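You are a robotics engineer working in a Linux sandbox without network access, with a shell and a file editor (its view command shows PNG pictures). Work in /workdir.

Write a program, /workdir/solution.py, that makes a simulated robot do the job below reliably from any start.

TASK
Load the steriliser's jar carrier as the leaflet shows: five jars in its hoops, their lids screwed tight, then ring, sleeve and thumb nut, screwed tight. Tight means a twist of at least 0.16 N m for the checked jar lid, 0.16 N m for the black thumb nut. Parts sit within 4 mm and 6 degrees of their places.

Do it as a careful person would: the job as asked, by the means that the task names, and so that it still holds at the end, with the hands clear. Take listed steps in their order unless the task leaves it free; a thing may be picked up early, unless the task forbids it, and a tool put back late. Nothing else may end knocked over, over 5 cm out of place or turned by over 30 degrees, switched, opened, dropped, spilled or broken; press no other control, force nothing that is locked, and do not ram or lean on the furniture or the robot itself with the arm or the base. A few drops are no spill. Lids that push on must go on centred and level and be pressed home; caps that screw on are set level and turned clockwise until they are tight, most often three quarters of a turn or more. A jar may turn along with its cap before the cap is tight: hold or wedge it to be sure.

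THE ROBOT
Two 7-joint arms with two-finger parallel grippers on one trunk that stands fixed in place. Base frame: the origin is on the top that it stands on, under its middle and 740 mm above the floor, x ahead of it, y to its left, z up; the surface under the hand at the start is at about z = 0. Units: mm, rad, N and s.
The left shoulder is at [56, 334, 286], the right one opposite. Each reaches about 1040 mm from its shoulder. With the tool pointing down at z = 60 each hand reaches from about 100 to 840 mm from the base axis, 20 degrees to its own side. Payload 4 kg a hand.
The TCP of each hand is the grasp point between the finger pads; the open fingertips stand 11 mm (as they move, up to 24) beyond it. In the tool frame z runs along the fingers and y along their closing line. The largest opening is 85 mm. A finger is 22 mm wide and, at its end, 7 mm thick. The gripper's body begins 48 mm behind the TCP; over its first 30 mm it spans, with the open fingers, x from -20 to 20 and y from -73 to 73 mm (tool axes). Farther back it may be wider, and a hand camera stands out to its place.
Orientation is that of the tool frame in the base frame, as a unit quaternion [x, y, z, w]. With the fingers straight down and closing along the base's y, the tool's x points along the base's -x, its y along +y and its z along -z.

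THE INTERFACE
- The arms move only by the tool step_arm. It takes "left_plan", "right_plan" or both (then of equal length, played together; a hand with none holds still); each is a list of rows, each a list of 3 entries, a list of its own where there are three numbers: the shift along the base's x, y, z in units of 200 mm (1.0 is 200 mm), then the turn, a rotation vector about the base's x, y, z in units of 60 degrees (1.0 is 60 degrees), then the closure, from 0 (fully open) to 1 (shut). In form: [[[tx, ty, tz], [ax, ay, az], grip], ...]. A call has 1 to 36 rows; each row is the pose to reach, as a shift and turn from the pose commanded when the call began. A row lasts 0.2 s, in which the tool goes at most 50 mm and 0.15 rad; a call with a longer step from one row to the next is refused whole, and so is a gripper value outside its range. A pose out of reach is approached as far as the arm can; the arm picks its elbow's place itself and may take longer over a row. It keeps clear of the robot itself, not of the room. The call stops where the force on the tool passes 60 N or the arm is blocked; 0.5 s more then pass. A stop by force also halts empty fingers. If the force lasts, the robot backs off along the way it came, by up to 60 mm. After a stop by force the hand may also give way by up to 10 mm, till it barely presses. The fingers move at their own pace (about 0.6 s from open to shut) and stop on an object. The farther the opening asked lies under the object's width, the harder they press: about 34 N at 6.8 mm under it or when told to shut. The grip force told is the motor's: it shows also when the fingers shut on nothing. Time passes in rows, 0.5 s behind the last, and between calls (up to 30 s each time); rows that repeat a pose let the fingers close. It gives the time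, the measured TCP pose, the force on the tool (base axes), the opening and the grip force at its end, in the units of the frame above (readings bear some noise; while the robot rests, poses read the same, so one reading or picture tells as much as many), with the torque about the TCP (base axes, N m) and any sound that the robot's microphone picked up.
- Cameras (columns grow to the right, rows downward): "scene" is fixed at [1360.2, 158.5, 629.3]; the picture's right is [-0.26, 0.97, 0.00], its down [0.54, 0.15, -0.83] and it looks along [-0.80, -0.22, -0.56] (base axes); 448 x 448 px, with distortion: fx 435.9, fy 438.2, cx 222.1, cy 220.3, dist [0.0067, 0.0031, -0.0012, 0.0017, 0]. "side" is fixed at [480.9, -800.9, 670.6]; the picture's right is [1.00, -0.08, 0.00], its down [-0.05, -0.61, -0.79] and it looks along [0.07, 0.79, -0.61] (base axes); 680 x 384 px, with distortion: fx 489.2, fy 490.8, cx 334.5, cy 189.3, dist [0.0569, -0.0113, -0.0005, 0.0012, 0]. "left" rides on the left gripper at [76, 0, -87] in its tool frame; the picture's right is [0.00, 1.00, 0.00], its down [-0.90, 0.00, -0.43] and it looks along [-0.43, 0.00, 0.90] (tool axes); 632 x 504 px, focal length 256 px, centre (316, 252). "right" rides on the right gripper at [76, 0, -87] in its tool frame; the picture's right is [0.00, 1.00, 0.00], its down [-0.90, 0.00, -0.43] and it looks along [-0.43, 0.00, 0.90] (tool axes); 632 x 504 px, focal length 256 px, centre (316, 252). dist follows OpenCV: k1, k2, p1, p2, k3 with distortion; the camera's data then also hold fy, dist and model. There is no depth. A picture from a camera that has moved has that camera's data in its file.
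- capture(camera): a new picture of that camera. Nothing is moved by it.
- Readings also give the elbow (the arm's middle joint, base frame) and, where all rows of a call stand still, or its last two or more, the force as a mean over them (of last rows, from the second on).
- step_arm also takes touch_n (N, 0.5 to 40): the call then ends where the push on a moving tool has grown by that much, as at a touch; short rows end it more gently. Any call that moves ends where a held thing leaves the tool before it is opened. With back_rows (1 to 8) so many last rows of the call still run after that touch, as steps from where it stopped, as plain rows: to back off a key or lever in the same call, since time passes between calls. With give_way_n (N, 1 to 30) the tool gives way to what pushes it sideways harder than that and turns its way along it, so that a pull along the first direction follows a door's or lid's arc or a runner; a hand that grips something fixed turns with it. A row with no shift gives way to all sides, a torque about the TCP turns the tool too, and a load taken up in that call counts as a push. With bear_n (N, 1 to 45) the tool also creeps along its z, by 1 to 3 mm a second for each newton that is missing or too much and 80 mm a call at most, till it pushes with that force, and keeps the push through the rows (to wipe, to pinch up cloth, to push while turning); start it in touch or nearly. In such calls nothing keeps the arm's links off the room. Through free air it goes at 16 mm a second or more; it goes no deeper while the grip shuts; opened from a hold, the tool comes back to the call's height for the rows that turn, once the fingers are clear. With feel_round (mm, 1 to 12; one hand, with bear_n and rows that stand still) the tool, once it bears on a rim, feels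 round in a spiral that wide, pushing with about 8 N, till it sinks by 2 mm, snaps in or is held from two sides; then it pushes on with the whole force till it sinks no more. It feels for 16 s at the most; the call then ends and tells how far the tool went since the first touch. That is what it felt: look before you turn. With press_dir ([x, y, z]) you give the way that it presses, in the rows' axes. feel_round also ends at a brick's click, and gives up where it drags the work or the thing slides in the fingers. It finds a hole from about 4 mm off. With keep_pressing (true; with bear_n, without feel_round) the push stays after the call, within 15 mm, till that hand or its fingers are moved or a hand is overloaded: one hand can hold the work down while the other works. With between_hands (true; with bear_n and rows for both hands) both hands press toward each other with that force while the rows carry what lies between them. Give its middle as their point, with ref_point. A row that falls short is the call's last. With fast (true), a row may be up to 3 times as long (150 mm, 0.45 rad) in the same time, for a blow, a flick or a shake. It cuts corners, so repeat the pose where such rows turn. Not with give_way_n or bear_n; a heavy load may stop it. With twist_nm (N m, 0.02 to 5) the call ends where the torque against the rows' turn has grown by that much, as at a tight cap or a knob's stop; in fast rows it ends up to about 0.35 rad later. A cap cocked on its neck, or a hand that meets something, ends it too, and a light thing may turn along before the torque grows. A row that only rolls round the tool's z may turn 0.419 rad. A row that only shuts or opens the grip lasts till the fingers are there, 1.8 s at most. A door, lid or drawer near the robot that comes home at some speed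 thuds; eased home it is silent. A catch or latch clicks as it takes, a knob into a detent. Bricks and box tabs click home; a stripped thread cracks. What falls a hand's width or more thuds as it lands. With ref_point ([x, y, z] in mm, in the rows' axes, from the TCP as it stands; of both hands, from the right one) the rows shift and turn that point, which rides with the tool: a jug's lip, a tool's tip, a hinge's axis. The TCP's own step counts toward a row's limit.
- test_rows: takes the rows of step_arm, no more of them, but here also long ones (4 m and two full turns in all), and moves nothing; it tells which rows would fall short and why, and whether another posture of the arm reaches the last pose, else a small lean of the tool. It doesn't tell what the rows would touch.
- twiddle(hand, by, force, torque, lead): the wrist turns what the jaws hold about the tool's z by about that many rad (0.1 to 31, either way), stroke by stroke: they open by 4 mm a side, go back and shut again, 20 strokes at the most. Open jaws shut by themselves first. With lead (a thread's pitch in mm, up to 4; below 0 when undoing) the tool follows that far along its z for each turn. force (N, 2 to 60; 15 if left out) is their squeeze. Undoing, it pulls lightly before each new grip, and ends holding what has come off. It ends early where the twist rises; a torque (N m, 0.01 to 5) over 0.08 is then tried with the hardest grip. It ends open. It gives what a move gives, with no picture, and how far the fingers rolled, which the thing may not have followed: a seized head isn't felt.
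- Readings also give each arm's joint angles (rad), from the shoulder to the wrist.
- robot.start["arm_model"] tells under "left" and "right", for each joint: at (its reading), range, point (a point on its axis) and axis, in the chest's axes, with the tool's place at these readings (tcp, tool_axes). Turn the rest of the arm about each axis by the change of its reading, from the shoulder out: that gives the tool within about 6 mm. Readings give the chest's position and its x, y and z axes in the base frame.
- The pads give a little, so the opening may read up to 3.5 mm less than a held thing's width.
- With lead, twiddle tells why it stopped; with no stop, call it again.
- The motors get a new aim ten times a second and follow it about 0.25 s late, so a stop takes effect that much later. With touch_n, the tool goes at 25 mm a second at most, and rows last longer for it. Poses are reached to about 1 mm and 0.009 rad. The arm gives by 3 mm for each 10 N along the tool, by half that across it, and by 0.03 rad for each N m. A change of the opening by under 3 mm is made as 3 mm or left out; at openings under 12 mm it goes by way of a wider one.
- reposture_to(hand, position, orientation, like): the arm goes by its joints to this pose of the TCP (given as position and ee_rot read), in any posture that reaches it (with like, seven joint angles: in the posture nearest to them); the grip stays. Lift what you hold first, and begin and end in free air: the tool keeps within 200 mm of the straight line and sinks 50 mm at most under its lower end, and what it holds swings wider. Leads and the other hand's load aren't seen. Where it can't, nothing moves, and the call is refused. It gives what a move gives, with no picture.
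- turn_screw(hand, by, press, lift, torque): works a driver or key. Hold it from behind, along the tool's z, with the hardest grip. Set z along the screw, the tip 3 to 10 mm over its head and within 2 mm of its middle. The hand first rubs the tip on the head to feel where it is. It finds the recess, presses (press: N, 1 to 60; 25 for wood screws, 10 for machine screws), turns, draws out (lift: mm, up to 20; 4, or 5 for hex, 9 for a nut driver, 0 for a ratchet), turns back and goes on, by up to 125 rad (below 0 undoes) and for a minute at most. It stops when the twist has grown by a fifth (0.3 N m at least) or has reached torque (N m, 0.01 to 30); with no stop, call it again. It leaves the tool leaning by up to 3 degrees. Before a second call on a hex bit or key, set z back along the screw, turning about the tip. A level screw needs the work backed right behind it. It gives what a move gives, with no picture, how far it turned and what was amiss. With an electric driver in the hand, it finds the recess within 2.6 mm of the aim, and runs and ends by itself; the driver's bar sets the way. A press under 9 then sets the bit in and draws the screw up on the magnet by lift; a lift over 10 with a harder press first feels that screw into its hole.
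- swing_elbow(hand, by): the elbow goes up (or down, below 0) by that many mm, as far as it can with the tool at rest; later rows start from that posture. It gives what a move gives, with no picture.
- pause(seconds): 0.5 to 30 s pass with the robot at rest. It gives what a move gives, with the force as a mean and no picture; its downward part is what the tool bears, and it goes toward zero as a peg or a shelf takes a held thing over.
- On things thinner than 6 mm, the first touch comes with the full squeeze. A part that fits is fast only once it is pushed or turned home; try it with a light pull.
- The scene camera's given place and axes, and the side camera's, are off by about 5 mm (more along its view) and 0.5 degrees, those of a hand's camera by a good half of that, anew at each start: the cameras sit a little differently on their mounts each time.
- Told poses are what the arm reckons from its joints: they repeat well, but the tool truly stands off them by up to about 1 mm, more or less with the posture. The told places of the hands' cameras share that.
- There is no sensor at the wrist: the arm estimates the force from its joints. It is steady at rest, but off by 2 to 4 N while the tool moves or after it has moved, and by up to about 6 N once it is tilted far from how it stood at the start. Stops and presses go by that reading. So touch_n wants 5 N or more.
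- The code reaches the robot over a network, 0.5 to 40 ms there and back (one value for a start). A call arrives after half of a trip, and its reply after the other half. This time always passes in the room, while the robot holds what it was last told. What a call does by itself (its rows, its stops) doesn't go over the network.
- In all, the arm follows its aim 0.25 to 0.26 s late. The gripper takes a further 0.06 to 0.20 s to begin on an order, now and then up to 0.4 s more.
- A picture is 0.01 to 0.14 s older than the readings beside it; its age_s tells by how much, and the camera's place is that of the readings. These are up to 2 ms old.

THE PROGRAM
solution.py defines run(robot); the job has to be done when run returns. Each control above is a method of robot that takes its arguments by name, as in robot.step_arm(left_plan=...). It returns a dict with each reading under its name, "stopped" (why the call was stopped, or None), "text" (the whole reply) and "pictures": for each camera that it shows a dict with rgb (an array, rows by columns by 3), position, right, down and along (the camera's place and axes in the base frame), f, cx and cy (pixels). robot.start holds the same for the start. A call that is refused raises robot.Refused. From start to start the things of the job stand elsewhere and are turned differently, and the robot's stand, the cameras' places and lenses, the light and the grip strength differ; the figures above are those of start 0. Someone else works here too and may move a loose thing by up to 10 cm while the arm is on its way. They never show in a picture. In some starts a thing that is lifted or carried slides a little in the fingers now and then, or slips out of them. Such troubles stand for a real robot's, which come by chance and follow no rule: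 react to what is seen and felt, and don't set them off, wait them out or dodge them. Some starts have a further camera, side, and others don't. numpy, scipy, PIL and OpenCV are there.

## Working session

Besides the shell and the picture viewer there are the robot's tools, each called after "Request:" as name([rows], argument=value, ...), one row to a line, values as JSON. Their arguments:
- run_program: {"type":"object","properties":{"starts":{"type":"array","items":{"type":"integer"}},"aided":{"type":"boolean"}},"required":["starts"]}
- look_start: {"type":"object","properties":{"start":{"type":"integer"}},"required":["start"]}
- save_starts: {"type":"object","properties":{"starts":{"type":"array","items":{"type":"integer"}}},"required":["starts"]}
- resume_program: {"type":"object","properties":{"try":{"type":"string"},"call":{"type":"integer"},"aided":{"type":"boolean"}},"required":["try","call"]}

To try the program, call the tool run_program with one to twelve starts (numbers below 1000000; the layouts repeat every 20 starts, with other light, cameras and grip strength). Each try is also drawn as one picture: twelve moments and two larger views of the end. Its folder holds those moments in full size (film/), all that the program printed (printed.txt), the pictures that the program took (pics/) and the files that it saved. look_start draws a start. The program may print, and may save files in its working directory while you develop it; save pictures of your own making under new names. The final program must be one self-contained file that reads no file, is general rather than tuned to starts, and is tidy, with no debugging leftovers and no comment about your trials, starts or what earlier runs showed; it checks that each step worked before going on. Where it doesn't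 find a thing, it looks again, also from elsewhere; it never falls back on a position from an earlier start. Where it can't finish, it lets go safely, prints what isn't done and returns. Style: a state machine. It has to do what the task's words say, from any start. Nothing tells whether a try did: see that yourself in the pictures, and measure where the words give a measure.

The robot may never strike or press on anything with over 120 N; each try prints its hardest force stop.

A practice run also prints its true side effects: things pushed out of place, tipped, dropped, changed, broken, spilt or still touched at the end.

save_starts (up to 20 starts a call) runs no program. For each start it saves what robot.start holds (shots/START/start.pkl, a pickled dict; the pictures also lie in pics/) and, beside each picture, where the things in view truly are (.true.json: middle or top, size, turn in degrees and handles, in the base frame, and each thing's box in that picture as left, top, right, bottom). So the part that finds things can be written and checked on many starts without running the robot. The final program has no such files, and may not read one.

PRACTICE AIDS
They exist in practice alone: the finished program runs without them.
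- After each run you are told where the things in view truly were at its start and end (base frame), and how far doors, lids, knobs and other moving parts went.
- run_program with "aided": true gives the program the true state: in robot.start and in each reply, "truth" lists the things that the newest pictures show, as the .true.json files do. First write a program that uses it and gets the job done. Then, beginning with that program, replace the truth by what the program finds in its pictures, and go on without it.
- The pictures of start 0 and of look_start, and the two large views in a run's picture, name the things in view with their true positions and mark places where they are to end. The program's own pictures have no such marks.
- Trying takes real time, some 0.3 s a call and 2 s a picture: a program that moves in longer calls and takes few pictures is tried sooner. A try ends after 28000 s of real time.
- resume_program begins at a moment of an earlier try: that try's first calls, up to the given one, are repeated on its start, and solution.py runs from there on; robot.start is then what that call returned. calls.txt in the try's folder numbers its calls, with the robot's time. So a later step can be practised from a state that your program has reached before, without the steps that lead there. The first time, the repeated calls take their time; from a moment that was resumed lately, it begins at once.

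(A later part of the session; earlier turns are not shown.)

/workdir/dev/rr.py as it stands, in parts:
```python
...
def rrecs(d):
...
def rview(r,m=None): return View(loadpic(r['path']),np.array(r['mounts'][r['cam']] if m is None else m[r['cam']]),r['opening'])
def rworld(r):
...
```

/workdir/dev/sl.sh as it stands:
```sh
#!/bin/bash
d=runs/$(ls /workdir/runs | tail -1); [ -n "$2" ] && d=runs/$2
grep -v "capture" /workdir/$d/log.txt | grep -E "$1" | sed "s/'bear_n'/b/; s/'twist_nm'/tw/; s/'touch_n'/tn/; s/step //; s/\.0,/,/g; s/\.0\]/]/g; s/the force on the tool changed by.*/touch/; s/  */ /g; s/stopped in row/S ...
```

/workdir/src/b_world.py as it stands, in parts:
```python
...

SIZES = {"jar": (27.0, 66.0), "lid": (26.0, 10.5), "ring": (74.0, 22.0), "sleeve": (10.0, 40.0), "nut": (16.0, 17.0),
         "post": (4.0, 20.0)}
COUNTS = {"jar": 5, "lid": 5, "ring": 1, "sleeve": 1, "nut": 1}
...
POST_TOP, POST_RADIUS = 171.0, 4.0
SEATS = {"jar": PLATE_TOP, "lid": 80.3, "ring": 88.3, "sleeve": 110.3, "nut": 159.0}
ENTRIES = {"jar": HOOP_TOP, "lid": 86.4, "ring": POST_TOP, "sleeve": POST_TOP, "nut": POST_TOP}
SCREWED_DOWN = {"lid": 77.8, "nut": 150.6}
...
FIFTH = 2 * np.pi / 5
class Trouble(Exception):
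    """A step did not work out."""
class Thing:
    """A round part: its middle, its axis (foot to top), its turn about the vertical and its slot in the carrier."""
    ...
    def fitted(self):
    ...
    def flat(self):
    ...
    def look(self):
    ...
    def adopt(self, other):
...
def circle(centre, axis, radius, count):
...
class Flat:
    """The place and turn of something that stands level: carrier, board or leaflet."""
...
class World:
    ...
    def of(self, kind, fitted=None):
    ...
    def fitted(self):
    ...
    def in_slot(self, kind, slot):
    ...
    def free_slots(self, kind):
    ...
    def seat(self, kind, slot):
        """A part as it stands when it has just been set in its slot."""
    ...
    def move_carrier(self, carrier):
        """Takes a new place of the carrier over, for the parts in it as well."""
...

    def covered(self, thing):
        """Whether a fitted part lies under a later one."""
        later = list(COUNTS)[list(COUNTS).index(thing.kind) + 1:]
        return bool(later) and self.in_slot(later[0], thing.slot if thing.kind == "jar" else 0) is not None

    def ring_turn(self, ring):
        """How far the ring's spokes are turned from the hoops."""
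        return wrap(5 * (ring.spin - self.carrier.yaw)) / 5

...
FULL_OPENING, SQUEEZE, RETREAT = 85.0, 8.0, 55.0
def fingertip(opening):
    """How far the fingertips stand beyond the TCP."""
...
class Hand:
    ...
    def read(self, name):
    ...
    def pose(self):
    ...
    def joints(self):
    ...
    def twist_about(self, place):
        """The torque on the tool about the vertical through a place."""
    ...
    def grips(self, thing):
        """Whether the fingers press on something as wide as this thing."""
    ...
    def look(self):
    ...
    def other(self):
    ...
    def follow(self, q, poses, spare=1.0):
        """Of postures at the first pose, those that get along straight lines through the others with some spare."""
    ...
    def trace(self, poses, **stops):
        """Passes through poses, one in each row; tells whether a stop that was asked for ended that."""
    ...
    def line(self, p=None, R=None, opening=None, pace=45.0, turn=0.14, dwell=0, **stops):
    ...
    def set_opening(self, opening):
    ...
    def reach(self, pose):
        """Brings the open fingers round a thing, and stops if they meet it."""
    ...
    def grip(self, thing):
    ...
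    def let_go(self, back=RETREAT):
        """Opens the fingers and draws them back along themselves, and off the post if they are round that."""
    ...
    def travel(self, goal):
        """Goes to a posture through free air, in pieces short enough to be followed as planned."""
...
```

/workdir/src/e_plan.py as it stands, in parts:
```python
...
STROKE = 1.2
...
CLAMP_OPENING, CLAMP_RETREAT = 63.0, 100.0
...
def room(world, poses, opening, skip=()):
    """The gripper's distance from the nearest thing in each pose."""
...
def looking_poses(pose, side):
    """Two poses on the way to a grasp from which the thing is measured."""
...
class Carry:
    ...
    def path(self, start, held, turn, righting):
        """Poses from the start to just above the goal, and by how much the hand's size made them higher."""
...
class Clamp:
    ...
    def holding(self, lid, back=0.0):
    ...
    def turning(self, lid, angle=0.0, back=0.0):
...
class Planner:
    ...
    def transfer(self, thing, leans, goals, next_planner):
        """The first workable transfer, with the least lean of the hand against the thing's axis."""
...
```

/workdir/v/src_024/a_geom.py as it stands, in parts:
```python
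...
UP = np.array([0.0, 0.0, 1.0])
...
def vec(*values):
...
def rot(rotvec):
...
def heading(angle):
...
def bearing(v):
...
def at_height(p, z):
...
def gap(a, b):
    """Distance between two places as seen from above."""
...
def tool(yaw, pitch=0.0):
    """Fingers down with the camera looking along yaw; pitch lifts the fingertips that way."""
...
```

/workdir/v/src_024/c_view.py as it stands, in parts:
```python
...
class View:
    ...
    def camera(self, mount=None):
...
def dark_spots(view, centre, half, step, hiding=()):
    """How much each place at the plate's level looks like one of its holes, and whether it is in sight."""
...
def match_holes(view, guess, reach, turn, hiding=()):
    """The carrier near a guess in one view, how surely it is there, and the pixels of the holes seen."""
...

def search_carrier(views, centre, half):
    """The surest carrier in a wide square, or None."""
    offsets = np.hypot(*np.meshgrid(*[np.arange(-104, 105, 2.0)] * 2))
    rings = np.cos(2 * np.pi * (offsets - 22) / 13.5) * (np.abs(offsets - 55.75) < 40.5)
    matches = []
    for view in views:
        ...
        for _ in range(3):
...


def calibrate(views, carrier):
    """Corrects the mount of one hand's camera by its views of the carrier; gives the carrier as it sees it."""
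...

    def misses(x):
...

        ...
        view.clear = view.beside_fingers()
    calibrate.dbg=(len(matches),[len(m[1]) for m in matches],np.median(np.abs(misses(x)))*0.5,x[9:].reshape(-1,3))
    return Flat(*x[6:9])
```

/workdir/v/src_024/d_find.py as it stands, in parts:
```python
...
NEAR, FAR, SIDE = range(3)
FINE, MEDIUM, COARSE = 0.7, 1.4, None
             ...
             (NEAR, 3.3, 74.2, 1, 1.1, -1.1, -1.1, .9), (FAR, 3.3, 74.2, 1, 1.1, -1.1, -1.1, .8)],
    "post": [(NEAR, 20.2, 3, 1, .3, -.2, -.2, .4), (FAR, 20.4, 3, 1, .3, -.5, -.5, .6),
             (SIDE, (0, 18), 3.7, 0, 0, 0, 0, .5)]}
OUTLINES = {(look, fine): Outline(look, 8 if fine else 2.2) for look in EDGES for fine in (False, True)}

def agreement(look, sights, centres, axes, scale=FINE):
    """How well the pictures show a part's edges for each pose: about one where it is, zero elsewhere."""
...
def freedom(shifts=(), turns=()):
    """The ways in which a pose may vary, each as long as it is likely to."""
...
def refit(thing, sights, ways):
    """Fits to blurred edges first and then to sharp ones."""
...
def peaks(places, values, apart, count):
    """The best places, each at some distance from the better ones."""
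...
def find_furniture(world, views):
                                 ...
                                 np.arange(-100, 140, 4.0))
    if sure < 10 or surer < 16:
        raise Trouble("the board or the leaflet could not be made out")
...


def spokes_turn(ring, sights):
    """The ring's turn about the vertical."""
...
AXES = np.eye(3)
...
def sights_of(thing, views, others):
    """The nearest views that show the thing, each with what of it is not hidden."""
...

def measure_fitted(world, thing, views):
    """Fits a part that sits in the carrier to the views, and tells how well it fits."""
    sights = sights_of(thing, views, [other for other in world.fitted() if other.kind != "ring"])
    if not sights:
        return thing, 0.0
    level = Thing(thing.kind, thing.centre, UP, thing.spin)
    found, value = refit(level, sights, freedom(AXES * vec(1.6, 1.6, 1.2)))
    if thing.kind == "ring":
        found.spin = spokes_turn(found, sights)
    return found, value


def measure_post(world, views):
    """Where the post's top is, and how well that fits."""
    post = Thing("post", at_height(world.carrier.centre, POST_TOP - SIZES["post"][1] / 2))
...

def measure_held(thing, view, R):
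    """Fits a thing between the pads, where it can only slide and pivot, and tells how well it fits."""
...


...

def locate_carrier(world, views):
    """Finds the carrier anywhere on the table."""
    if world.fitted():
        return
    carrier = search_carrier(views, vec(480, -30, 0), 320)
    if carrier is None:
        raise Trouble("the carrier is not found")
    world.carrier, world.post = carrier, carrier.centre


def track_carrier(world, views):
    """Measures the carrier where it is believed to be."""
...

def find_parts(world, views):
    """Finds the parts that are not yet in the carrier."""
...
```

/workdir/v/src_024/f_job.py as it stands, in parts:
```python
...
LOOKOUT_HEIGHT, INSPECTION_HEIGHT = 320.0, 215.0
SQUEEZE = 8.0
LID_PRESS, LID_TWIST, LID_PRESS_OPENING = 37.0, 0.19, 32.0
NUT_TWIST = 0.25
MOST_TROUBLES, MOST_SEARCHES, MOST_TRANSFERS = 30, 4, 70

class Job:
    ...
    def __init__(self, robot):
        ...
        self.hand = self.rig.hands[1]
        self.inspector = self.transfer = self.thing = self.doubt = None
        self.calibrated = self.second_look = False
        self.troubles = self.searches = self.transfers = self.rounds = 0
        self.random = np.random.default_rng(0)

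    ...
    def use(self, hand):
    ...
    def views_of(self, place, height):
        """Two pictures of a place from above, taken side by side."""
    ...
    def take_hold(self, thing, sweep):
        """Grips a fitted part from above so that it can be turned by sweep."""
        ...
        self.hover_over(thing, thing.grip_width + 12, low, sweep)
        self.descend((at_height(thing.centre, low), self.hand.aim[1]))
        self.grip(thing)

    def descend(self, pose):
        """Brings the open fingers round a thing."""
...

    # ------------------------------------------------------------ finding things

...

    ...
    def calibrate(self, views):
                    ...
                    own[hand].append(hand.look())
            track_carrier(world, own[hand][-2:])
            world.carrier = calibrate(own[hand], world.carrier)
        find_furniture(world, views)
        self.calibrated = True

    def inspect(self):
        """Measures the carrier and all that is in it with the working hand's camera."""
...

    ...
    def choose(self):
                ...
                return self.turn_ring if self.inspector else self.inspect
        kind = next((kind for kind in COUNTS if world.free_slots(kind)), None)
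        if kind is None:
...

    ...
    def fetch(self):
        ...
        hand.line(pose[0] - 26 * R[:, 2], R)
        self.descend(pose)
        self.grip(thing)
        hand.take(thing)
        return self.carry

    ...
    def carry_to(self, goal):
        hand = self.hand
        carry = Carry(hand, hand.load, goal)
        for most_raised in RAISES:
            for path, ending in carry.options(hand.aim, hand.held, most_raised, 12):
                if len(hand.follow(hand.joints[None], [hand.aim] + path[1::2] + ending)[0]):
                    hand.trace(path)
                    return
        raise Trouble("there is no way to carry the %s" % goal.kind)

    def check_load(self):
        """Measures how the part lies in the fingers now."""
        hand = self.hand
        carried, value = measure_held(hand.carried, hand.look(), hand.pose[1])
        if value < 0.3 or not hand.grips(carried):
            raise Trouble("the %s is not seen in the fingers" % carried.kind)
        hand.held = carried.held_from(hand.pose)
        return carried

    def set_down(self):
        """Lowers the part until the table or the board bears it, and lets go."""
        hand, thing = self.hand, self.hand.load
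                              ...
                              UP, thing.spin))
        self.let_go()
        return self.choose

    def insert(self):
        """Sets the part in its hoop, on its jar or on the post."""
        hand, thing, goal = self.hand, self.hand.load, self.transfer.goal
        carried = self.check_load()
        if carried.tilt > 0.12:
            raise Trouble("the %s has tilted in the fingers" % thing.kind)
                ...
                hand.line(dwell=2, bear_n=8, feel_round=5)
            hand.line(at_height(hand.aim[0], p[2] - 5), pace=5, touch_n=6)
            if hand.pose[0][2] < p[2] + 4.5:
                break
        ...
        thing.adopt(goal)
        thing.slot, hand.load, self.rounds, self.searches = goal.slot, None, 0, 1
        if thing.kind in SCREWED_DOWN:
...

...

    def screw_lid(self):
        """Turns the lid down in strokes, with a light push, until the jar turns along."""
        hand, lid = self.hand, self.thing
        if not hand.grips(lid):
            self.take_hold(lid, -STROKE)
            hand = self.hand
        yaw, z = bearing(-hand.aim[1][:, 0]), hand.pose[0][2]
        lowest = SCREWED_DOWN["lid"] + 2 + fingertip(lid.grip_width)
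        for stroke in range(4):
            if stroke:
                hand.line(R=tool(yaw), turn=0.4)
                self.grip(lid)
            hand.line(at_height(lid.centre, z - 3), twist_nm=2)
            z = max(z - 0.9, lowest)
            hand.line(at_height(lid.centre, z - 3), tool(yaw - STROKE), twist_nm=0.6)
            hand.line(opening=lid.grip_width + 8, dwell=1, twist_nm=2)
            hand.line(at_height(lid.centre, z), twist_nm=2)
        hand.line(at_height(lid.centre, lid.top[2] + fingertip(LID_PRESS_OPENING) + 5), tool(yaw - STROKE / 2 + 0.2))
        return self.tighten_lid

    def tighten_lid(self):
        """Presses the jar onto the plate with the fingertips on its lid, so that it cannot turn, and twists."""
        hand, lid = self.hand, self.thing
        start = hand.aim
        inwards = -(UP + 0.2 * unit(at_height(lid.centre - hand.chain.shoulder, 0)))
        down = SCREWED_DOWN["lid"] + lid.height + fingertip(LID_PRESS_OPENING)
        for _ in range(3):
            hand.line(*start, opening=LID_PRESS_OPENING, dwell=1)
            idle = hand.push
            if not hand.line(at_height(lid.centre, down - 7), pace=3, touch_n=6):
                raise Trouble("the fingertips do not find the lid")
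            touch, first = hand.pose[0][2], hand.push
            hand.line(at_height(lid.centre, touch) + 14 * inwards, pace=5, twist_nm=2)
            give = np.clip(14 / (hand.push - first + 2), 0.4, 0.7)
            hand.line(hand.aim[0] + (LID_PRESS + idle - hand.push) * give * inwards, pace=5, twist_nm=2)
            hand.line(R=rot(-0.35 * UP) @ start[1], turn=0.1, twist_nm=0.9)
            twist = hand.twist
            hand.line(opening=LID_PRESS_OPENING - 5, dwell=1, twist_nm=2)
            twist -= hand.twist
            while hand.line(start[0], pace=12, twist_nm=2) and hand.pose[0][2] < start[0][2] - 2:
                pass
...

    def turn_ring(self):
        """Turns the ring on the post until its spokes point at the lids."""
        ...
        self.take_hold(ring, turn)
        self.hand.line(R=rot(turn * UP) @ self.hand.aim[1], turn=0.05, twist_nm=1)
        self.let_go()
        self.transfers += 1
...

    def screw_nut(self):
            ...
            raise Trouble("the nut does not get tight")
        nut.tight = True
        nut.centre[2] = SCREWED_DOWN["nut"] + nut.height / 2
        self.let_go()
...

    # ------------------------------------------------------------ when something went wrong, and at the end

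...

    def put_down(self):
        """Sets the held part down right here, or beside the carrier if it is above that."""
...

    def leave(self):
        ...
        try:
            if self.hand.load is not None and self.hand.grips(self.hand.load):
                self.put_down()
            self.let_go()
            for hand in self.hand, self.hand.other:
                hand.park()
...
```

```bash
cd /workdir; cat > dev/ed.py <<'EOF'
def sub(path, old, new, count=1):
    s=open(path).read()
    assert s.count(old)>=1, (path, old)
    assert count!=1 or s.count(old)==1, (path, old, s.count(old))
    open(path,'w').write(s.replace(old,new))
def cut(path, first, last, new):
    """replace from the start of `first` up to (not including) `last` (None: end of file)"""
    s=open(path).read(); assert s.count(first)==1,(first,s.count(first)); i=s.index(first)
    j=len(s) if last is None else s.index(last,i+1)
    open(path,'w').write(s[:i]+new+s[j:])
A,B,C,D,E,F=('/workdir/src/%s.py'%n for n in('a_geom','b_world','c_view','d_find','e_plan','f_job'))
EOF
python3 - <<'EOF'
exec(open('/workdir/dev/ed.py').read())
sub(D,'sure < 10 or surer < 16','sure < 6.5 or surer < 11.5')
cut(C,'def search_carrier(','def calibrate(','''def carriers_in(view, centre, half):
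    """The likeliest places of the carrier in a wide square."""
    offsets = np.hypot(*np.meshgrid(*[np.arange(-104, 105, 2.0)] * 2))
    rings = np.cos(2 * np.pi * (offsets - 22) / 13.5) * (np.abs(offsets - 55.75) < 40.5)
    fit = cv2.filter2D(dark_spots(view, centre, half, 2.0)[0], -1, rings, borderType=cv2.BORDER_CONSTANT)
    for _ in range(3):
        row, column = np.unravel_index(fit.argmax(), fit.shape)
        cv2.circle(fit, (int(column), int(row)), 4, 0, -1)
        yield match_holes(view, Flat(centre[0] + 2 * column - half, centre[1] + 2 * row - half, 0), 4, FIFTH / 2)[:2]


''')
sub(C,'''    calibrate.dbg=(len(matches),[len(m[1]) for m in matches],np.median(np.abs(misses(x)))*0.5,x[9:].reshape(-1,3))
''','')
cut(D,'def measure_fitted(','def measure_held(','''def measure_fitted(world, thing, views):
    """Fits a part that sits in the carrier to the views, and tells how well it fits."""
    sights = sights_of(thing, views, [other for other in world.fitted()
                                      if other.kind != "ring" and gap(other.centre, thing.centre) > 12])
    if not sights:
        return thing, 0.0
    level = Thing(thing.kind, thing.centre, UP, thing.spin)
    found, value = refit(level, sights, freedom(AXES * vec(1.6, 1.6, 1.2)))
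    if thing.kind == "ring":
        found.spin = spokes_turn(found, sights)
    return found, value


''')
sub(D,''',
    "post": [(NEAR, 20.2, 3, 1, .3, -.2, -.2, .4), (FAR, 20.4, 3, 1, .3, -.5, -.5, .6),
             (SIDE, (0, 18), 3.7, 0, 0, 0, 0, .5)]}''','}')
sub(B,''', "nut": (16.0, 17.0),
         "post": (4.0, 20.0)}''',''', "nut": (16.0, 17.0)}''')
cut(D,'def locate_carrier(','def find_parts(','''def rings_on_post(world, views):
    """The likeliest places of a carrier whose plate the ring hides, by that ring."""
    ring = world.in_slot("ring", 0)
    places = ring.centre + np.stack(np.meshgrid(*[np.arange(-140, 141, 4.0)] * 2, [0.0]), -1).reshape(-1, 3)
    values = agreement("ring", [(view, view.clear) for view in views], places, np.tile(UP, (len(places), 1)), COARSE)
    for place in peaks(places, values, 20, 2):
        found, value = measure_fitted(world, Thing("ring", place), views)
        yield Flat(*found.centre[:2], found.spin - world.ring_turn(ring)), 20 * value


def hole_matches(world, views, hiding=()):
    """The carrier as each view shows it near where it is believed to be, and the weight of each."""
    matches = [match_holes(view, world.carrier, 6, 0.06, world.fitted() + list(hiding))[:2] for view in views]
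    return [flat for flat, _ in matches], vec(*(max(sureness - 4.5, 0) for _, sureness in matches))


def locate_carrier(world, views, hiding=()):
    """Finds the carrier anywhere on the table."""
    if world.of("ring", True):
        guesses = list(rings_on_post(world, views))
    else:
        guesses = [guess for view in views for guess in carriers_in(view, vec(480, -30, 0), 320)]
    guesses.sort(key=lambda guess: -guess[1])
    believed, tried = world.carrier, []
    for carrier, _ in guesses:
        if len(tried) < 4 and all(gap(carrier.centre, other.centre) > 5 for _, other in tried):
            world.move_carrier(carrier)
            tried.append((hole_matches(world, views, hiding)[1].sum(), carrier))
            world.move_carrier(believed or carrier)
    sureness, carrier = max(tried, key=lambda result: result[0])
    if sureness < 3:
        world.carrier = believed
        raise Trouble("the carrier is not found")
    world.move_carrier(carrier)


def track_carrier(world, views, hiding=()):
    """Measures the carrier where it is believed to be; tells whether it is there."""
    flats, weights = hole_matches(world, views, hiding)
    places = [(*flat.centre[:2], flat.yaw) for flat in flats]
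    for ring in world.of("ring", True):
        found, value = measure_fitted(world, ring, views)
        places.append((*found.centre[:2], world.carrier.yaw))
        weights = np.r_[weights, 30 * max(value - 0.25, 0)]
    if weights.sum() > 1.5:
        world.move_carrier(Flat(*np.average(places, 0, weights)))
    return weights.sum() > 1.5


def note(world, kind, slot, found):
    """Notes what was found in a slot, or with None that it is empty."""
    thing = world.in_slot(kind, slot)
    if thing is not None and found is not None:
        thing.adopt(found)
    elif thing is not None:
        world.things.remove(thing)
    elif found is not None:
        found.slot = slot
        world.things.append(found)


def read_carrier(world, views):
    """Measures the parts in the carrier, and notes any that has got into its slot or out of it unawares."""
    for slot in range(0 if world.of("ring", True) else COUNTS["jar"]):
        (jar, as_jar), (lid, as_lid) = (measure_fitted(world, world.in_slot(kind, slot) or world.seat(kind, slot),
                                                       views) for kind in ("jar", "lid"))
        if as_lid > max(0.42, as_jar + 0.1):
            note(world, "lid", slot, lid)
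            note(world, "jar", slot, Thing("jar", at_height(lid.centre, SEATS["jar"] + jar.height / 2)))
        elif as_jar > max(0.45, as_lid + 0.1) or 0 < as_jar < 0.2 and as_lid < 0.3:
            note(world, "lid", slot, None)
            note(world, "jar", slot, jar if as_jar > 0.45 else None)
    for kind, below in ("ring", "lid"), ("sleeve", "ring"), ("nut", "sleeve"):
        thing = world.in_slot(kind, 0)
        if not world.free_slots(below) and (thing is None and not world.of(kind) or kind == "ring" and thing):
            found, value = measure_fitted(world, thing or world.seat(kind, 0), views)
            if value > 0.27 and gap(found.centre, world.carrier.centre) < 3.5:
                note(world, kind, 0, found)


''')
cut(B,'    def covered(self','    def ring_turn','')

sub(F,'''SQUEEZE = 8.0
LID_PRESS, LID_TWIST, LID_PRESS_OPENING = 37.0, 0.19, 32.0
NUT_TWIST = 0.25
''','''LID_TWIST, NUT_TWIST = 0.18, 0.25
''')
sub(F,'''self.inspector = self.transfer = self.thing = self.doubt = None''','''self.inspector = self.transfer = self.clamp = self.thing = self.doubt = None''')
cut(F,'''        self.descend((at_height(thing.centre, low)''','''    # ------------------------------------------------------------ finding things''','''        self.hand.reach((at_height(thing.centre, low), self.hand.aim[1]))
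        self.hand.grip(thing)

    def is_down(self, thing, opening, allowed):
        """Feels with the fingertips whether the top of a screwed part is as low as it should be."""
        hand, down = self.hand, SCREWED_DOWN[thing.kind] + thing.height + fingertip(opening)
        above = at_height(thing.centre, down + SEATS[thing.kind] - SCREWED_DOWN[thing.kind] + 7)
        hand.line(above, twist_nm=2)
        hand.set_opening(opening)
        touched = hand.line(at_height(above, down - 6), pace=3, touch_n=6)
        height = hand.pose[0][2] - down
        hand.line(above, twist_nm=2)
        if not touched:
            raise Trouble("the fingertips do not find the %s" % thing.kind)
        return height < allowed

''')
cut(F,'''        locate_carrier(world, views)
''','''    def calibrate(''','''        locate_carrier(world, views)
        if self.calibrated:
            views += self.look_into_carrier()
        else:
            self.calibrate(views)
        find_parts(world, views)
        self.doubt = None
        self.searches += 1
        return self.choose

''')
sub(F,'''            track_carrier(world, own[hand][-2:])
            world.carrier = calibrate(own[hand], world.carrier)
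''','''            if not track_carrier(world, own[hand][-2:]):
                raise Trouble("the carrier is no longer where it was")
            world.move_carrier(calibrate(own[hand], world.carrier))
''')
cut(F,'''    def inspect(self):''','''        kind = next((kind for kind in COUNTS''','''    def look_into_carrier(self):
        """Measures the carrier and all that is in it with the working hand's camera."""
        self.inspector = None
        views = self.views_of(self.world.carrier.centre, INSPECTION_HEIGHT)
        if not track_carrier(self.world, views):
            raise Trouble("the carrier is no longer where it was")
        read_carrier(self.world, views)
        self.inspector = self.hand
        return views

    def inspect(self):
        self.look_into_carrier()
        return self.choose

    # ------------------------------------------------------------ what comes next

    def choose(self):
        world = self.world
        for thing in world.fitted():
            self.thing, step = thing, None
            if thing.kind == "lid" and not thing.screwed:
                step = self.screw_lid
            elif thing.kind == "lid" and not thing.tight and not world.free_slots("lid"):
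                step = self.hold_jar
            elif thing.kind == "ring" and abs(world.ring_turn(thing)) > 0.045 and not world.of("sleeve", True):
                step = self.turn_ring
            elif thing.kind == "nut" and not thing.tight:
                step = self.screw_nut
            if step is not None:
                return step if self.inspector else self.inspect
''')
sub(F,'''        self.descend(pose)
        self.grip(thing)
''','''        hand.reach(pose)
        hand.grip(thing)
''')
sub(F,'''hand.follow(hand.joints[None], [hand.aim] + path[1::2] + ending)[0]''','''hand.follow(hand.joints[None], [hand.aim] + path[1::2] + ending, 0)[0]''')
sub(F,'''    def check_load(self):
        """Measures how the part lies in the fingers now."""
        hand = self.hand
        carried, value = measure_held(hand.carried, hand.look(), hand.pose[1])
''','''    def check_load(self, view):
        """Measures how the part lies in the fingers now."""
        hand = self.hand
        carried, value = measure_held(hand.carried, view, hand.pose[1])
''')
cut(F,'''        hand, thing, goal = self.hand, self.hand.load, self.transfer.goal
''','''        if carried.tilt > 0.12''','''        hand, thing, goal, view = self.hand, self.hand.load, self.transfer.goal, self.hand.look()
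        carried = self.check_load(view)
        if not self.carrier_is_there(view):
            self.transfer.goal = self.world.seat(thing.kind, goal.slot)
            return self.carry
''')
sub(F,'''    def set_down(self):
''','''    def carrier_is_there(self, view):
        """Whether the carrier still stands under the held part; if it is seen to have moved, it is found anew."""
        world, hand, before = self.world, self.hand, self.world.carrier
        if ENTRIES[hand.load.kind] == POST_TOP or hole_matches(world, [view], [hand.carried])[1].any():
            return True
        hand.line(hand.aim[0] + UP * 30)
        locate_carrier(world, [view, hand.look()], [hand.carried])
        return gap(world.carrier.centre, before.centre) < 3

    def set_down(self):
''')
sub(F,'''hand.load, self.rounds, self.searches = goal.slot, None, 0, 1''','''hand.load, self.searches = goal.slot, None, 1''')
cut(F,'''    def screw_lid(self):''','''    def turn_ring(self):''','''    def screw_lid(self):
        """Turns the lid down in strokes, with a light push, until the jar turns along."""
        lid = self.thing
        if not self.hand.grips(lid):
            self.take_hold(lid, -STROKE)
        hand = self.hand
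        yaw, level = bearing(-hand.aim[1][:, 0]), SEATS["lid"] + 2 + fingertip(lid.grip_width)
        for stroke in range(4):
            z = level - min(0.9 * stroke, SEATS["lid"] - SCREWED_DOWN["lid"])
            if stroke or abs(hand.pose[0][2] - z) > 3:
                hand.set_opening(lid.grip_width + 8)
                hand.line(at_height(lid.centre, z), tool(bearing(-hand.aim[1][:, 0])), twist_nm=2)
                hand.line(R=tool(yaw), turn=0.4)
                hand.grip(lid)
            hand.line(at_height(lid.centre, z - 3), twist_nm=2)
            hand.line(at_height(lid.centre, z - 3.9), tool(yaw - STROKE), twist_nm=0.6)
        hand.set_opening(lid.grip_width + 8)
        lid.screwed = self.is_down(lid, 32, 1.7)
        if not lid.screwed:
            return self.back_off
        lid.centre[2] = SCREWED_DOWN["lid"] + lid.height / 2
        return self.inspect

    def back_off(self):
        """Turns a lid or the nut that has not gone down backwards a little, so that its thread can take anew."""
        thing = self.thing
        self.take_hold(thing, STROKE)
        self.hand.line(R=rot(STROKE * UP) @ self.hand.aim[1], twist_nm=1)
        self.hand.let_go()
        self.transfers += 4
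        return self.inspect if self.transfers < MOST_TRANSFERS else self.leave

    def hold_jar(self):
        """Measures a lid with one hand's camera, and takes hold of its jar from the side with the other hand."""
        lid = self.thing
        clamp = self.clamp = self.planner.clamp(lid)
        if clamp is None:
            raise Trouble("the hands cannot get at a jar and its lid together")
        self.use(clamp.holder)
        for self.hand, posture in zip((clamp.holder, clamp.turner), clamp.postures):
            self.hand.set_opening(CLAMP_OPENING)
            self.hand.travel(posture)
        views = [self.hand.look()]
        self.hand.line(*looking_poses(clamp.turning(lid), clamp.side)[1])
        found, value = measure_fitted(self.world, lid, views + [self.hand.look()])
        if value < 0.35 or gap(found.centre, lid.centre) > 7:
            raise Trouble("a lid is no longer where it was")
        jar = self.world.in_slot("jar", lid.slot)
        lid.centre[:2] = jar.centre[:2] = found.centre[:2]
        clamp.holder.line(*clamp.holding(lid, 45))
        clamp.holder.reach(clamp.holding(lid))
        clamp.holder.grip(jar)
        return self.tighten_lid

    def tighten_lid(self):
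        """Turns the lid of the held jar in short strokes, until it has stood firm through several in a row."""
        lid, clamp, firm = self.thing, self.clamp, 0
        holder, turner = clamp.holder, clamp.turner
        turner.line(*clamp.turning(lid, 0, 22))
        turner.reach(clamp.turning(lid))
        for _ in range(int(1.3 / clamp.sweep) + 2):
            turner.line(*clamp.turning(lid, clamp.sweep), twist_nm=0.5)
            turner.grip(lid)
            stroke = [clamp.turning(lid, angle) for angle in np.arange(-clamp.sweep, clamp.sweep, 0.05)[::-1]]
            stopped = turner.trace(stroke, twist_nm=0.5)
            twist = turner.twist_about(lid.centre) - holder.twist_about(lid.centre)
            turner.set_opening(CLAMP_OPENING - 3)
            twist -= turner.twist_about(lid.centre) - holder.twist_about(lid.centre)
            firm = firm + 1 if stopped or twist / 2 > LID_TWIST else 0
            if firm >= max(2, 0.29 / clamp.sweep):
                lid.tight = True
                break
        else:
            lid.screwed = False
            raise Trouble("a lid does not get tight")
        turner.let_go(CLAMP_RETREAT)
        holder.set_opening(CLAMP_OPENING)
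        holder.let_go(CLAMP_RETREAT)
        return self.choose if any(not lid.tight for lid in self.world.of("lid")) else self.inspect

''')
cut(F,'''        nut.tight = True
''','''    # ------------------------------------------------------------ when something''','''        nut.tight = self.is_down(nut, 19, 3)
        if not nut.tight:
            return self.back_off
        nut.centre[2] = SCREWED_DOWN["nut"] + nut.height / 2
        hand.let_go()
        return self.inspect

''')
cut(F,'''        hand = self.hand
        hand.aim = hand.pose
''','''    def put_down(''','''        hand = self.hand
        self.doubt = None if self.world.board is None else hand.pose[0] + 20 * hand.pose[1][:, 2]
        self.draw_back()
        self.searches = min(self.searches, 1)
        return self.survey

    def draw_back(self):
        """Frees both hands and takes them out from between the things."""
        for hand in self.hand, self.hand.other:
            hand.aim = hand.pose
            if hand.load is not None and hand.grips(hand.load):
                self.put_down()
            elif hand.load is not None:
                self.world.things.remove(hand.load)
                hand.load = None
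            if room(self.world, [hand.pose], hand.opening)[0] < 25:
                hand.let_go(CLAMP_RETREAT if hand.pose[1][2, 2] > -0.8 else RETREAT)

''')
sub(F,'''            if self.hand.load is not None and self.hand.grips(self.hand.load):
                self.put_down()
            self.let_go()
''','''            self.draw_back()
''')
s=open(F).read()
s=s.replace('''        self.hand.line(R=rot(turn * UP) @ self.hand.aim[1], turn=0.05, twist_nm=1)
        self.let_go()''','''        self.hand.line(R=rot(turn * UP) @ self.hand.aim[1], turn=0.05, twist_nm=1)
        self.hand.let_go()''').replace('self.let_go()','hand.let_go()').replace(' = self.transfers = self.rounds = 0',' = self.transfers = 0')
open(F,'w').write(s)
EOF
grep -n "\.post\|descend\|self\.grip(\|rounds = 0\|self.rounds" src/*.py; cat src/*.py > /tmp/all.py; python3 -m pyflakes /tmp/all.py; awk 'length>120{print FILENAME": "FNR}' src/*.py
```

```text
src/b_world.py:307:        self.parked = min(self.chain.postures(vec(300, 520 * way, 400), tool(-0.6 * way)), key=lambda q: abs(q[2]))
src/b_world.py:396:        q, slack = self.follow(self.chain.postures(*poses[0]), poses)
src/b_world.py:537:        q, _ = self.posture_for(poses)
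src/e_plan.py:120:            if self.hand.posture_for(ending)[0] is None:
src/e_plan.py:132:            posture = self.hand.posture_for(looking_poses(grasp, side) + [grasp] + path[1::2] + ending)[0]
src/e_plan.py:142:        self.hand, self.thing, self.goal, self.pose, self.side, self.posture = hand, thing, goal, pose, side, posture
src/e_plan.py:156:        self.side = self.postures = None
src/e_plan.py:186:        self.postures, costs = zip(self.holder.posture_for(held[::2]), self.turner.posture_for(turns[:2] + turns[-3:]))
src/e_plan.py:187:        if sum(costs) == math.inf or self.turner.link_room(self.postures[1][None], self.postures[0])[0] < 8:
src/e_plan.py:190:                for hand, q, pose in zip(hands, self.postures, (held[-1], turns[-2]))]
src/e_plan.py:294:            if pose is None or not len(hand.chain.postures(*pose)):
src/e_plan.py:298:                cost = hand.posture_for(poses + [pose])[1] if room(self.world, poses, opening).min() > 8 else math.inf
src/e_plan.py:315:                        posture = carry.posture(pose, side, RAISES[self.effort])
src/f_job.py:54:                    options.append((hand.posture_for(poses)[1] + self.planner.variety * self.random.random(), poses))
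src/f_job.py:75:                    options.append((hand.posture_for(poses)[1] + 0.4 * max(12 - free, 0), poses))
src/f_job.py:122:                if hand.posture_for([pose])[0] is not None:
src/f_job.py:146:                if room(world, [pose], hand.opening)[0] > 12 and hand.posture_for([pose])[0] is not None:
src/f_job.py:207:        hand.travel(transfer.posture)
src/f_job.py:347:        for self.hand, posture in zip((clamp.holder, clamp.turner), clamp.postures):
python3.13: No module named pyflakes
```

```bash
cd /workdir; cat > dev/c6.py <<'EOF'
exec(open('/workdir/dev/rr.py').read())
np.set_printoptions(precision=1,suppress=True,linewidth=200)
rng=np.random.default_rng(0)
for d in sys.argv[1:]:
    R=rrecs(d); seen=set()
    for r in R:
        if r['state'] not in('insert','inspect'): continue
        w=rworld(r); key=r['state'][:4]+''.join(str(len(w.of(k,True))) for k in COUNTS)
        if key in seen: continue
        seen.add(key); v=rview(r); hid=[Thing(r['carried']['kind'],r['carried']['centre'],r['carried']['axis'])] if r['carried'] else []
        f,s,(found,_)=match_holes(v,w.carrier,6,0.06,w.fitted()+hid); c=w.carrier; null=[]
        for k in range(8):
            w.move_carrier(Flat(*(c.centre+heading(rng.uniform(0,7))*rng.uniform(15,70))[:2],c.yaw+rng.uniform(-.2,.2)))
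            m=match_holes(v,w.carrier,6,0.06,w.fitted()+hid); null.append((m[1],len(m[2][0])))
        print(key,'%.1f n%d'%(s,len(found)),(f.centre-c.centre)[:2],'null %.1f %.1f'%(np.median(null,0)[0],np.max(null,0)[0]),end=' | ' if key[3]=='p' else '\n')
    print()
EOF
(python3 dev/c6.py 024_start2 > /tmp/a.txt & python3 dev/c6.py 024_start4 024_start5 > /tmp/b.txt; wait); cat /tmp/a.txt /tmp/b.txt | sed 's/  */ /g'
```

```text
insp00000 31.2 n111 [0.1 0.1] null 2.7 9.4 | inse00000 20.6 n46 [ 0.1 -0.3] null 3.4 5.4
insp10000 25.0 n86 [-0.2 -0.3] null 3.1 7.9 | inse10000 9.7 n30 [ 0.3 -0.2] null 1.5 6.6
insp20000 17.7 n64 [-0.9 -0.9] null 2.2 2.4 | inse20000 20.4 n62 [-0.5 0.6] null 2.4 4.8
insp30000 18.4 n56 [-0.8 0.7] null 2.7 5.1 | inse30000 18.1 n38 [-0.2 -0.1] null 2.6 3.9
insp40000 17.1 n47 [-0.6 0. ] null 2.2 5.1 | inse40000 10.9 n17 [ 0.7 -0.2] null 2.0 5.0
insp50000 15.6 n41 [-0.3 -0.5] null 2.2 2.7 | inse50000 12.3 n39 [ 0.3 -0. ] null 1.6 2.2
insp51000 11.2 n29 [-0.8 -0.2] null 2.2 3.4 | inse51000 17.7 n43 [ 0.9 -0.1] null 2.2 4.0
insp52000 16.4 n42 [2.3 0.6] null 3.0 3.8 | inse52000 9.4 n18 [0.7 0.7] null 2.2 3.3
insp53000 13.3 n34 [-0.1 0.2] null 2.6 3.9 | inse53000 9.9 n13 [ 0.7 -0.5] null 2.2 3.7
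insp54000 17.9 n41 [-0.2 0.4] null 2.9 4.3 | inse54000 9.6 n13 [ 2. -0.6] null 1.6 3.4
insp55000 17.7 n41 [2.6 0.6] null 2.8 4.0 | inse55000 6.3 n25 [-0.1 0.9] null 2.3 3.5
insp55100 5.9 n23 [0.2 0.4] null 2.1 3.6 | inse55100 6.9 n26 [-0.2 0. ] null 2.1 4.1
insp55110 6.3 n25 [0.4 0.3] null 2.0 3.5 | inse55110 5.4 n27 [-0.7 0.9] null 2.7 3.6
insp55111 9.5 n27 [0.5 0.3] null 2.0 2.4 | 
insp00000 34.4 n119 [-0.1 -0.2] null 3.5 9.3 | inse00000 16.2 n32 [-0.5 0.4] null 2.9 6.2
insp10000 28.1 n96 [0. 0.1] null 3.4 6.1 | inse10000 23.2 n75 [-0.1 0.1] null 2.7 9.6
insp20000 25.9 n85 [-0.4 -0.1] null 2.4 3.8 | inse20000 8.7 n28 [0. 0.2] null 1.9 2.8
insp30000 16.0 n54 [-0.3 0.5] null 3.0 7.3 | inse30000 16.1 n38 [-0.4 -0.6] null 2.7 4.2
insp40000 22.5 n60 [ 0.1 -0.2] null 3.2 4.8 | inse40000 9.0 n17 [ 0.6 -0.3] null 2.3 4.1
insp50000 17.4 n44 [-0.5 -0.3] null 1.9 2.6 | inse50000 10.7 n13 [-0.8 0.4] null 2.0 2.6
insp51000 16.8 n43 [-0.1 0.6] null 2.8 3.2 | inse51000 9.8 n13 [ 1.5 -0.5] null 2.1 3.6
insp52000 17.7 n43 [ 0.3 -0.5] null 2.5 4.7 | inse52000 12.0 n42 [-0.4 0.4] null 2.3 4.3
insp53000 17.6 n44 [0.4 0.3] null 2.4 5.0 | inse53000 9.0 n17 [0.4 1. ] null 1.8 2.4
insp54000 11.6 n36 [-0.3 0.6] null 2.2 3.2 | inse54000 10.8 n19 [ 1.1 -0.1] null 2.0 2.7
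insp55000 14.8 n42 [ 0.6 -0.1] null 2.6 3.8 | inse55000 8.9 n29 [ 0.4 -0.1] null 1.8 3.2
insp55100 7.0 n28 [-0.5 0.4] null 2.4 3.8 | inse55100 7.5 n29 [ 0.5 -0.8] null 2.6 3.7
insp55110 7.1 n25 [-0.3 0.5] null 2.5 3.5 | inse55110 8.3 n25 [0.3 0.3] null 2.0 2.8
insp55111 8.0 n26 [-0.5 0.1] null 2.3 2.7 | 
insp00000 34.7 n115 [ 0.2 -0.3] null 4.8 10.3 | inse00000 16.5 n35 [0.3 0.7] null 3.0 8.0
insp10000 24.9 n82 [0.1 0.3] null 2.4 4.3 | inse10000 23.8 n75 [0.4 0.4] null 2.5 5.8
insp20000 28.0 n83 [0. 0.5] null 3.8 5.4 | inse20000 20.9 n60 [-0.1 -0.1] null 4.5 8.0
insp30000 17.3 n58 [0.2 0.2] null 2.8 7.6 | inse30000 19.2 n40 [-0.3 -0.5] null 2.9 6.1
insp40000 18.4 n52 [ 0. -0.2] null 2.3 5.6 | inse40000 10.8 n16 [0.3 0.3] null 1.9 3.3
insp50000 18.5 n39 [0.4 0.1] null 1.8 3.2 | inse50000 11.4 n13 [-0.5 -0.2] null 1.8 5.9
insp51000 16.3 n42 [-0.8 -0.3] null 2.1 3.4 | inse51000 10.2 n14 [ 0.1 -0.1] null 2.2 2.7
insp52000 19.1 n44 [0.4 0.4] null 2.7 4.2 | inse52000 14.6 n44 [-0.8 -0.6] null 2.1 2.6
insp53000 18.4 n44 [-0.4 -0.1] null 2.5 5.0 | inse53000 7.7 n12 [ 1.4 -1.6] null 2.1 4.2
insp54000 13.8 n43 [-0.2 2. ] null 2.7 3.9 | inse54000 8.5 n28 [0.2 0.6] null 2.8 3.9
insp55000 17.7 n41 [0.5 0.4] null 2.7 3.8 | inse55000 9.7 n33 [0.7 0.9] null 2.3 3.0
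insp55100 8.5 n28 [0.9 1.2] null 2.4 3.7 | inse55100 9.2 n30 [-0.1 0.8] null 2.2 3.1
insp55110 7.5 n33 [-0.3 0.3] null 2.3 3.7 | inse55110 9.5 n28 [0.2 0.9] null 2.5 3.6
insp55111 8.9 n27 [-0.1 -0.1] null 2.6 4.1 | 
```

```bash
cd /workdir; python3 - <<'EOF'
exec(open('/workdir/dev/ed.py').read())
cut(D,'def hole_matches(','def note(','''def hole_matches(world, views, hiding=()):
    """The carrier as each view shows it near where it is believed to be, and how surely."""
    matches = [match_holes(view, world.carrier, 6, 0.06, world.fitted() + list(hiding))[:2] for view in views]
    return [flat for flat, _ in matches], vec(*(sureness for _, sureness in matches))


def carrier_shows(world, views, hiding=()):
    """Whether the carrier is seen where it is believed to be, by its holes or by the uppermost parts in it."""
    if hole_matches(world, views, hiding)[1].max() > 11:
        return True
    parts = world.of("ring", True) or [world.in_slot("lid", jar.slot) or jar for jar in world.of("jar", True)]
    fits = [(part, *measure_fitted(world, part, views)) for part in parts]
    values = [value * (gap(found.centre, part.centre) < 6) for part, found, value in fits if value]
    return bool(values) and np.mean(values) > 0.28


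def locate_carrier(world, views, hiding=()):
    """Finds the carrier anywhere on the table."""
    if world.of("ring", True):
        guesses = list(rings_on_post(world, views))
    else:
        guesses = [guess for view in views for guess in carriers_in(view, vec(480, -30, 0), 320)]
    believed, tried = world.carrier, []
    for carrier, _ in sorted(guesses, key=lambda guess: -guess[1]):
        if len(tried) < 4 and all(gap(carrier.centre, other.centre) > 5 for other, _ in tried):
            world.move_carrier(carrier)
            sureness = (hole_matches(world, views, hiding)[1] ** 2).sum()
            tried.append((carrier, sureness * carrier_shows(world, views, hiding)))
            world.move_carrier(believed or carrier)
    carrier, sureness = max(tried, key=lambda result: result[1])
    if not sureness:
        world.carrier = believed
        raise Trouble("the carrier is not found")
    world.move_carrier(carrier)


def track_carrier(world, views):
    """Measures the carrier where it is believed to be."""
    if not carrier_shows(world, views):
        raise Trouble("the carrier is no longer where it was")
    flats, sureness = hole_matches(world, views)
    places, weights = [(*flat.centre[:2], flat.yaw) for flat in flats], list(np.maximum(sureness - 4.5, 0))
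    for ring in world.of("ring", True):
        places.append((*measure_fitted(world, ring, views)[0].centre[:2], world.carrier.yaw))
        weights.append(8)
    if sum(weights) > 1:
        world.move_carrier(Flat(*np.average(places, 0, weights)))


''')
sub(F,'''            if not track_carrier(world, own[hand][-2:]):
                raise Trouble("the carrier is no longer where it was")
''','''            track_carrier(world, own[hand][-2:])
''')
sub(F,'''        if not track_carrier(self.world, views):
            raise Trouble("the carrier is no longer where it was")
''','''        track_carrier(self.world, views)
''')
sub(F,'''        if ENTRIES[hand.load.kind] == POST_TOP or hole_matches(world, [view], [hand.carried])[1].any():
''','''        if carrier_shows(world, [view], [hand.carried]):
''')
sub(F,'''            hand.line(at_height(hand.aim[0], p[2] - 5), pace=5, touch_n=6)
            if hand.pose''','''            if not hand.line(at_height(hand.aim[0], p[2] - 7), pace=5, touch_n=6):
                raise Trouble("the %s finds nothing to rest on" % thing.kind)
            if hand.pose''')
EOF
cat > dev/c7.py <<'EOF'
exec(open('/workdir/dev/rr.py').read())
np.set_printoptions(precision=1,suppress=True,linewidth=200)
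rng=np.random.default_rng(0)
for d in sys.argv[1:]:
    R=rrecs(d); seen=set(); line=d
    for i,r in enumerate(R):
        if r['state'] not in('insert','inspect'): continue
        w=rworld(r); key=r['state'][3]+''.join(str(len(w.of(k,True))) for k in COUNTS)
        if key in seen: continue
        seen.add(key); V=[rview(r)]+([rview(R[i+1])] if key[0]=='p' else []); hid=[Thing(r['carried']['kind'],r['carried']['centre'],r['carried']['axis'])] if r['carried'] else []
        c=w.carrier; ok=carrier_shows(w,V,hid); null=0; before=[(t.kind,t.slot) for t in w.fitted()]
        for k in range(3):
            w.move_carrier(Flat(*(c.centre+heading(rng.uniform(0,7))*rng.uniform(15,90))[:2],c.yaw+rng.uniform(-.2,.2))); null+=carrier_shows(w,V,hid)
        try: locate_carrier(w,V,hid); e=gap(w.carrier.centre,c.centre)+100*abs(w.carrier.yaw-c.yaw)
        except Trouble: e=-1
        s=''
        if key[0]=='p' and 0<=e<6:
            track_carrier(w,V); read_carrier(w,V); s+='' if before==[(t.kind,t.slot) for t in w.fitted()] else 'CHANGED'
            if w.fitted():
                order=list(COUNTS); t=max(w.fitted(),key=lambda t:order.index(t.kind)); w.things.remove(t); read_carrier(w,V); s+='' if w.in_slot(t.kind,t.slot) else 'NOTADDED'
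        line+=' %s%s%s%s%s'%(key,'' if ok else ':MISS',':NULL%d'%null if null else '','' if 0<=e<4 else ':loc%.0f'%e,s)
    print(line,flush=True)
EOF
time (python3 dev/c7.py 024_start2 > /tmp/a.txt & python3 dev/c7.py 024_start4 024_start5 > /tmp/b.txt; wait); cat /tmp/a.txt /tmp/b.txt | sed 's/  */ /g'
```

```text
024_start2 p00000 e00000 p10000 e10000 p20000 e20000 p30000 e30000 p40000 e40000:loc-1 p50000 e50000 p51000 e51000 p52000 e52000 p53000 e53000:loc-1 p54000 e54000:loc-1 p55000 e55000:loc-1 p55100 e55100 p55110 e55110 p55111NOTADDED
024_start4 p00000 e00000 p10000 e10000 p20000 e20000:loc-1 p30000 e30000 p40000 e40000:loc-1 p50000 e50000:loc-1 p51000 e51000:loc-1 p52000 e52000 p53000 e53000:loc-1 p54000 e54000:loc-1 p55000 e55000:loc-1 p55100 e55100 p55110 e55110 p55111NOTADDED
024_start5 p00000 e00000 p10000 e10000 p20000 e20000 p30000 e30000:NULL1 p40000 e40000:loc-1 p50000 e50000:loc-1 p51000 e51000:loc-1 p52000 e52000 p53000 e53000:loc-1 p54000 e54000 p55000 e55000 p55100:loc13 e55100 p55110 e55110:loc64 p55111
real	0m55.045s
user	1m45.017s
sys	0m1.096s
```

```bash
cd /workdir; for d in 024_start2 024_start4 024_start5; do dev/sl.sh "ring|sleeve|nut" $d | grep -E "measure_(held|fitted)|turn_ring" | cut -c1-150; echo; done; dev/sl.sh "." 024_start5 | grep -A8 "STATE screw_nut" | cut -c1-250
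```

```text
 5166 measure_held ring at (496.4, -45.9, 191.2), tilted 1 deg v0.64 d[0.3 -0.4 0] err[-0.6 -1.9 -0.3] tilt0 spin0.8
 5187 measure_fitted ring0 z88.7 v0.54 d[0.1 1.1 0.4] err[-0.6 -0.0 0.7] tilt0 spin0.1
 5207 measure_held sleeve at (495.7, -47.4, 200.5), tilted 1 deg v0.63 d[-0.3 -1.5 -0.5] err[-1.3 -0.4 -0.5] tilt0
 5224 measure_fitted ring0 z89.2 v0.57 d[0.1 -0.8 0.5] err[-0.6 -0.8 1.2] tilt0 spin-0.5
 5224 measure_fitted sleeve0 z110.9 v0.36 d[-1.0 1.0 0.6] err[-1.7 -0.1 0.9] tilt0
 5245 measure_held nut at (495.9, -45.8, 188.1), tilted 0 deg v0.73 d[-0.4 -1.1 -0.7] err[-1.1 -1.8 -0.9] tilt0
 5616 measure_fitted ring0 z88.7 v0.43 d[-0.7 -0.7 0] err[-1.3 -1.7 0.7] tilt0 spin-0.5
 5616 measure_fitted nut0 z149.5 v0.34 d[-0.2 0.1 -1.1] err[-1.8 -0.0 -1.5] tilt0
 5616 measure_fitted sleeve0 z109.3 v1.13 d[0.0 -0.2 -1.6] err[-1.7 -0.3 -0.7] tilt0

 1317 measure_held ring at (463, -9.8, 191.9), tilted 1 deg v0.79 d[-0.2 -0.0 0.2] err[-1.0 0.2 -0.1] tilt0 spin-0.1
 1336 measure_fitted ring0 z88.9 v0.70 d[0.4 0.2 0.6] err[-0.5 0.6 0.9] tilt0 spin-0.4
 1380 measure_held sleeve at (462.4, -9.8, 200.7), tilted 2 deg v0.61 d[-0.4 -0.1 0.1] err[-0.6 0.2 -0.3] tilt0
 1396 measure_fitted ring0 z89.4 v0.74 d[0.0 0.1 0.6] err[-0.4 0.7 1.4] tilt0 spin-0.4
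 1397 measure_fitted sleeve0 z111.4 v0.30 d[0.0 1.7 1.1] err[-0.8 2.1 1.4] tilt0
 1554 measure_fitted ring0 z89.4 v0.67 d[-0.2 0.2 0.6] err[-0.7 0.8 1.4] tilt0 spin-0.4
 1555 measure_fitted sleeve0 z107.6 v0.48 d[-0.6 -1.7 -3.7] err[-1.4 0.4 -2.4] tilt0
 1576 measure_held nut at (462.3, -9.9, 188.9), tilted 0 deg v0.83 d[-1.0 -0.1 -1] err[-0.7 0.1 -0.6] tilt0
 2060 measure_fitted ring0 z89.2 v0.59 d[-0.3 -0.1 0.4] err[-0.7 0.5 1.2] tilt0 spin-0.4
 2060 measure_fitted sleeve0 z109.9 v1.22 d[0.3 0.7 2.3] err[-1.0 1.1 -0.1] tilt0
 2060 measure_fitted nut0 z150.3 v0.35 d[-0.8 -0.3 -0.3] err[-0.6 1.1 -0.7] tilt0

 1881 measure_held ring at (431.9, -47.7, 192.3), tilted 0 deg v0.94 d[0.5 -0.1 0.4] err[-1.1 -0.7 0.3] tilt0 spin0.2
 1905 measure_fitted ring0 z88.7 v0.65 d[0.6 0.2 0.4] err[-0.7 -1.1 0.7] tilt0 spin0.5
 1905 STATE turn_ring 
 1938 measure_fitted ring0 z88.2 v0.63 d[-0.4 -0.5 -0.5] err[-1.1 -1.6 0.2] tilt0 spin-0.4
 1964 measure_held sleeve at (432.4, -46.8, 201.6), tilted 6 deg v0.80 d[0.6 0.1 0.4] err[-0.6 0.2 0.6] tilt8
 1985 measure_fitted ring0 z88.4 v0.60 d[-0.2 0.0 0.2] err[-1.3 -1.5 0.4] tilt0 spin-0.4
 1985 measure_fitted sleeve0 z108.3 v0.61 d[0.0 0.0 -2] err[-0.3 -0.3 -1.7] tilt0
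 2034 measure_held nut at (431.2, -47.6, 189.1), tilted 1 deg v0.86 d[-0.5 -0.3 -0.9] err[-0.8 -0.6 -0.4] tilt0
 2496 measure_fitted ring0 z88.4 v0.58 d[-0.1 0.3 0.2] err[-1.1 -1.2 0.4] tilt0 spin0.2
 2496 measure_fitted nut0 z149.7 v0.53 d[-1.1 1.5 -0.9] err[-1.5 0.2 -1.3] tilt0
 2496 measure_fitted sleeve0 z109.2 v1.20 d[0.0 0.4 0.9] err[-0.3 0.2 -0.8] tilt0

 2048 STATE screw_nut 
 2206 #719 twid l t1197 [431.9 -46.5 184.1] yaw -65 tilt 0.3 Fz -1.3 Tz -0.1 w 47.5 0.1 by=20 lead=1.5 torque=0.25 force=15 fingers rolled: 17.104 strokes: 6
 2348 #720 twid l t1257 [431.8 -46.1 181.4] yaw -65 tilt 0.4 Fz 1.3 Tz 0.03 w 47.5 0.0 by=20 lead=1.5 torque=0.25 force=15 fingers rolled: 12.566 strokes: 5
 2463 #721 twid l t1310 [431.7 -47.1 179.8] yaw 80 tilt 0.5 Fz -1.5 Tz 0.12 w 47.5 0.1 by=20 lead=1.5 torque=0.25 force=15 fingers rolled: 7.854 strokes: 5 stopped: the twist at the wrist rose to the torque asked for
 2489 #722 twid l t1321 [431.8 -47.0 179.9] yaw 77 tilt 0.2 Fz -0.3 Tz 0.09 w 47.9 0.0 by=20 lead=1.5 torque=0.25 force=15 fingers rolled: 0.035 strokes: 2 stopped: the twist at the wrist rose to the torque asked for
 2490 #723 l t1322 [431.8 -46.8 235.7] yaw 77 tilt 0.5 Fz -0.6 Tz 0.02 w 47.9 0.1 twist_nm=2 
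 2490 STATE inspect 
 2493 #724 repo l t1325 [456.0 -5.1 215] yaw 120 tilt 0.0 Fz 1.0 Tz 0.08 w 47.9 0.0 
 2495 #726 l t1326 [382.6 -46.8 215.5] yaw 120 tilt 0.2 Fz 0.7 Tz -0.03 w 47.9 0.1 
```

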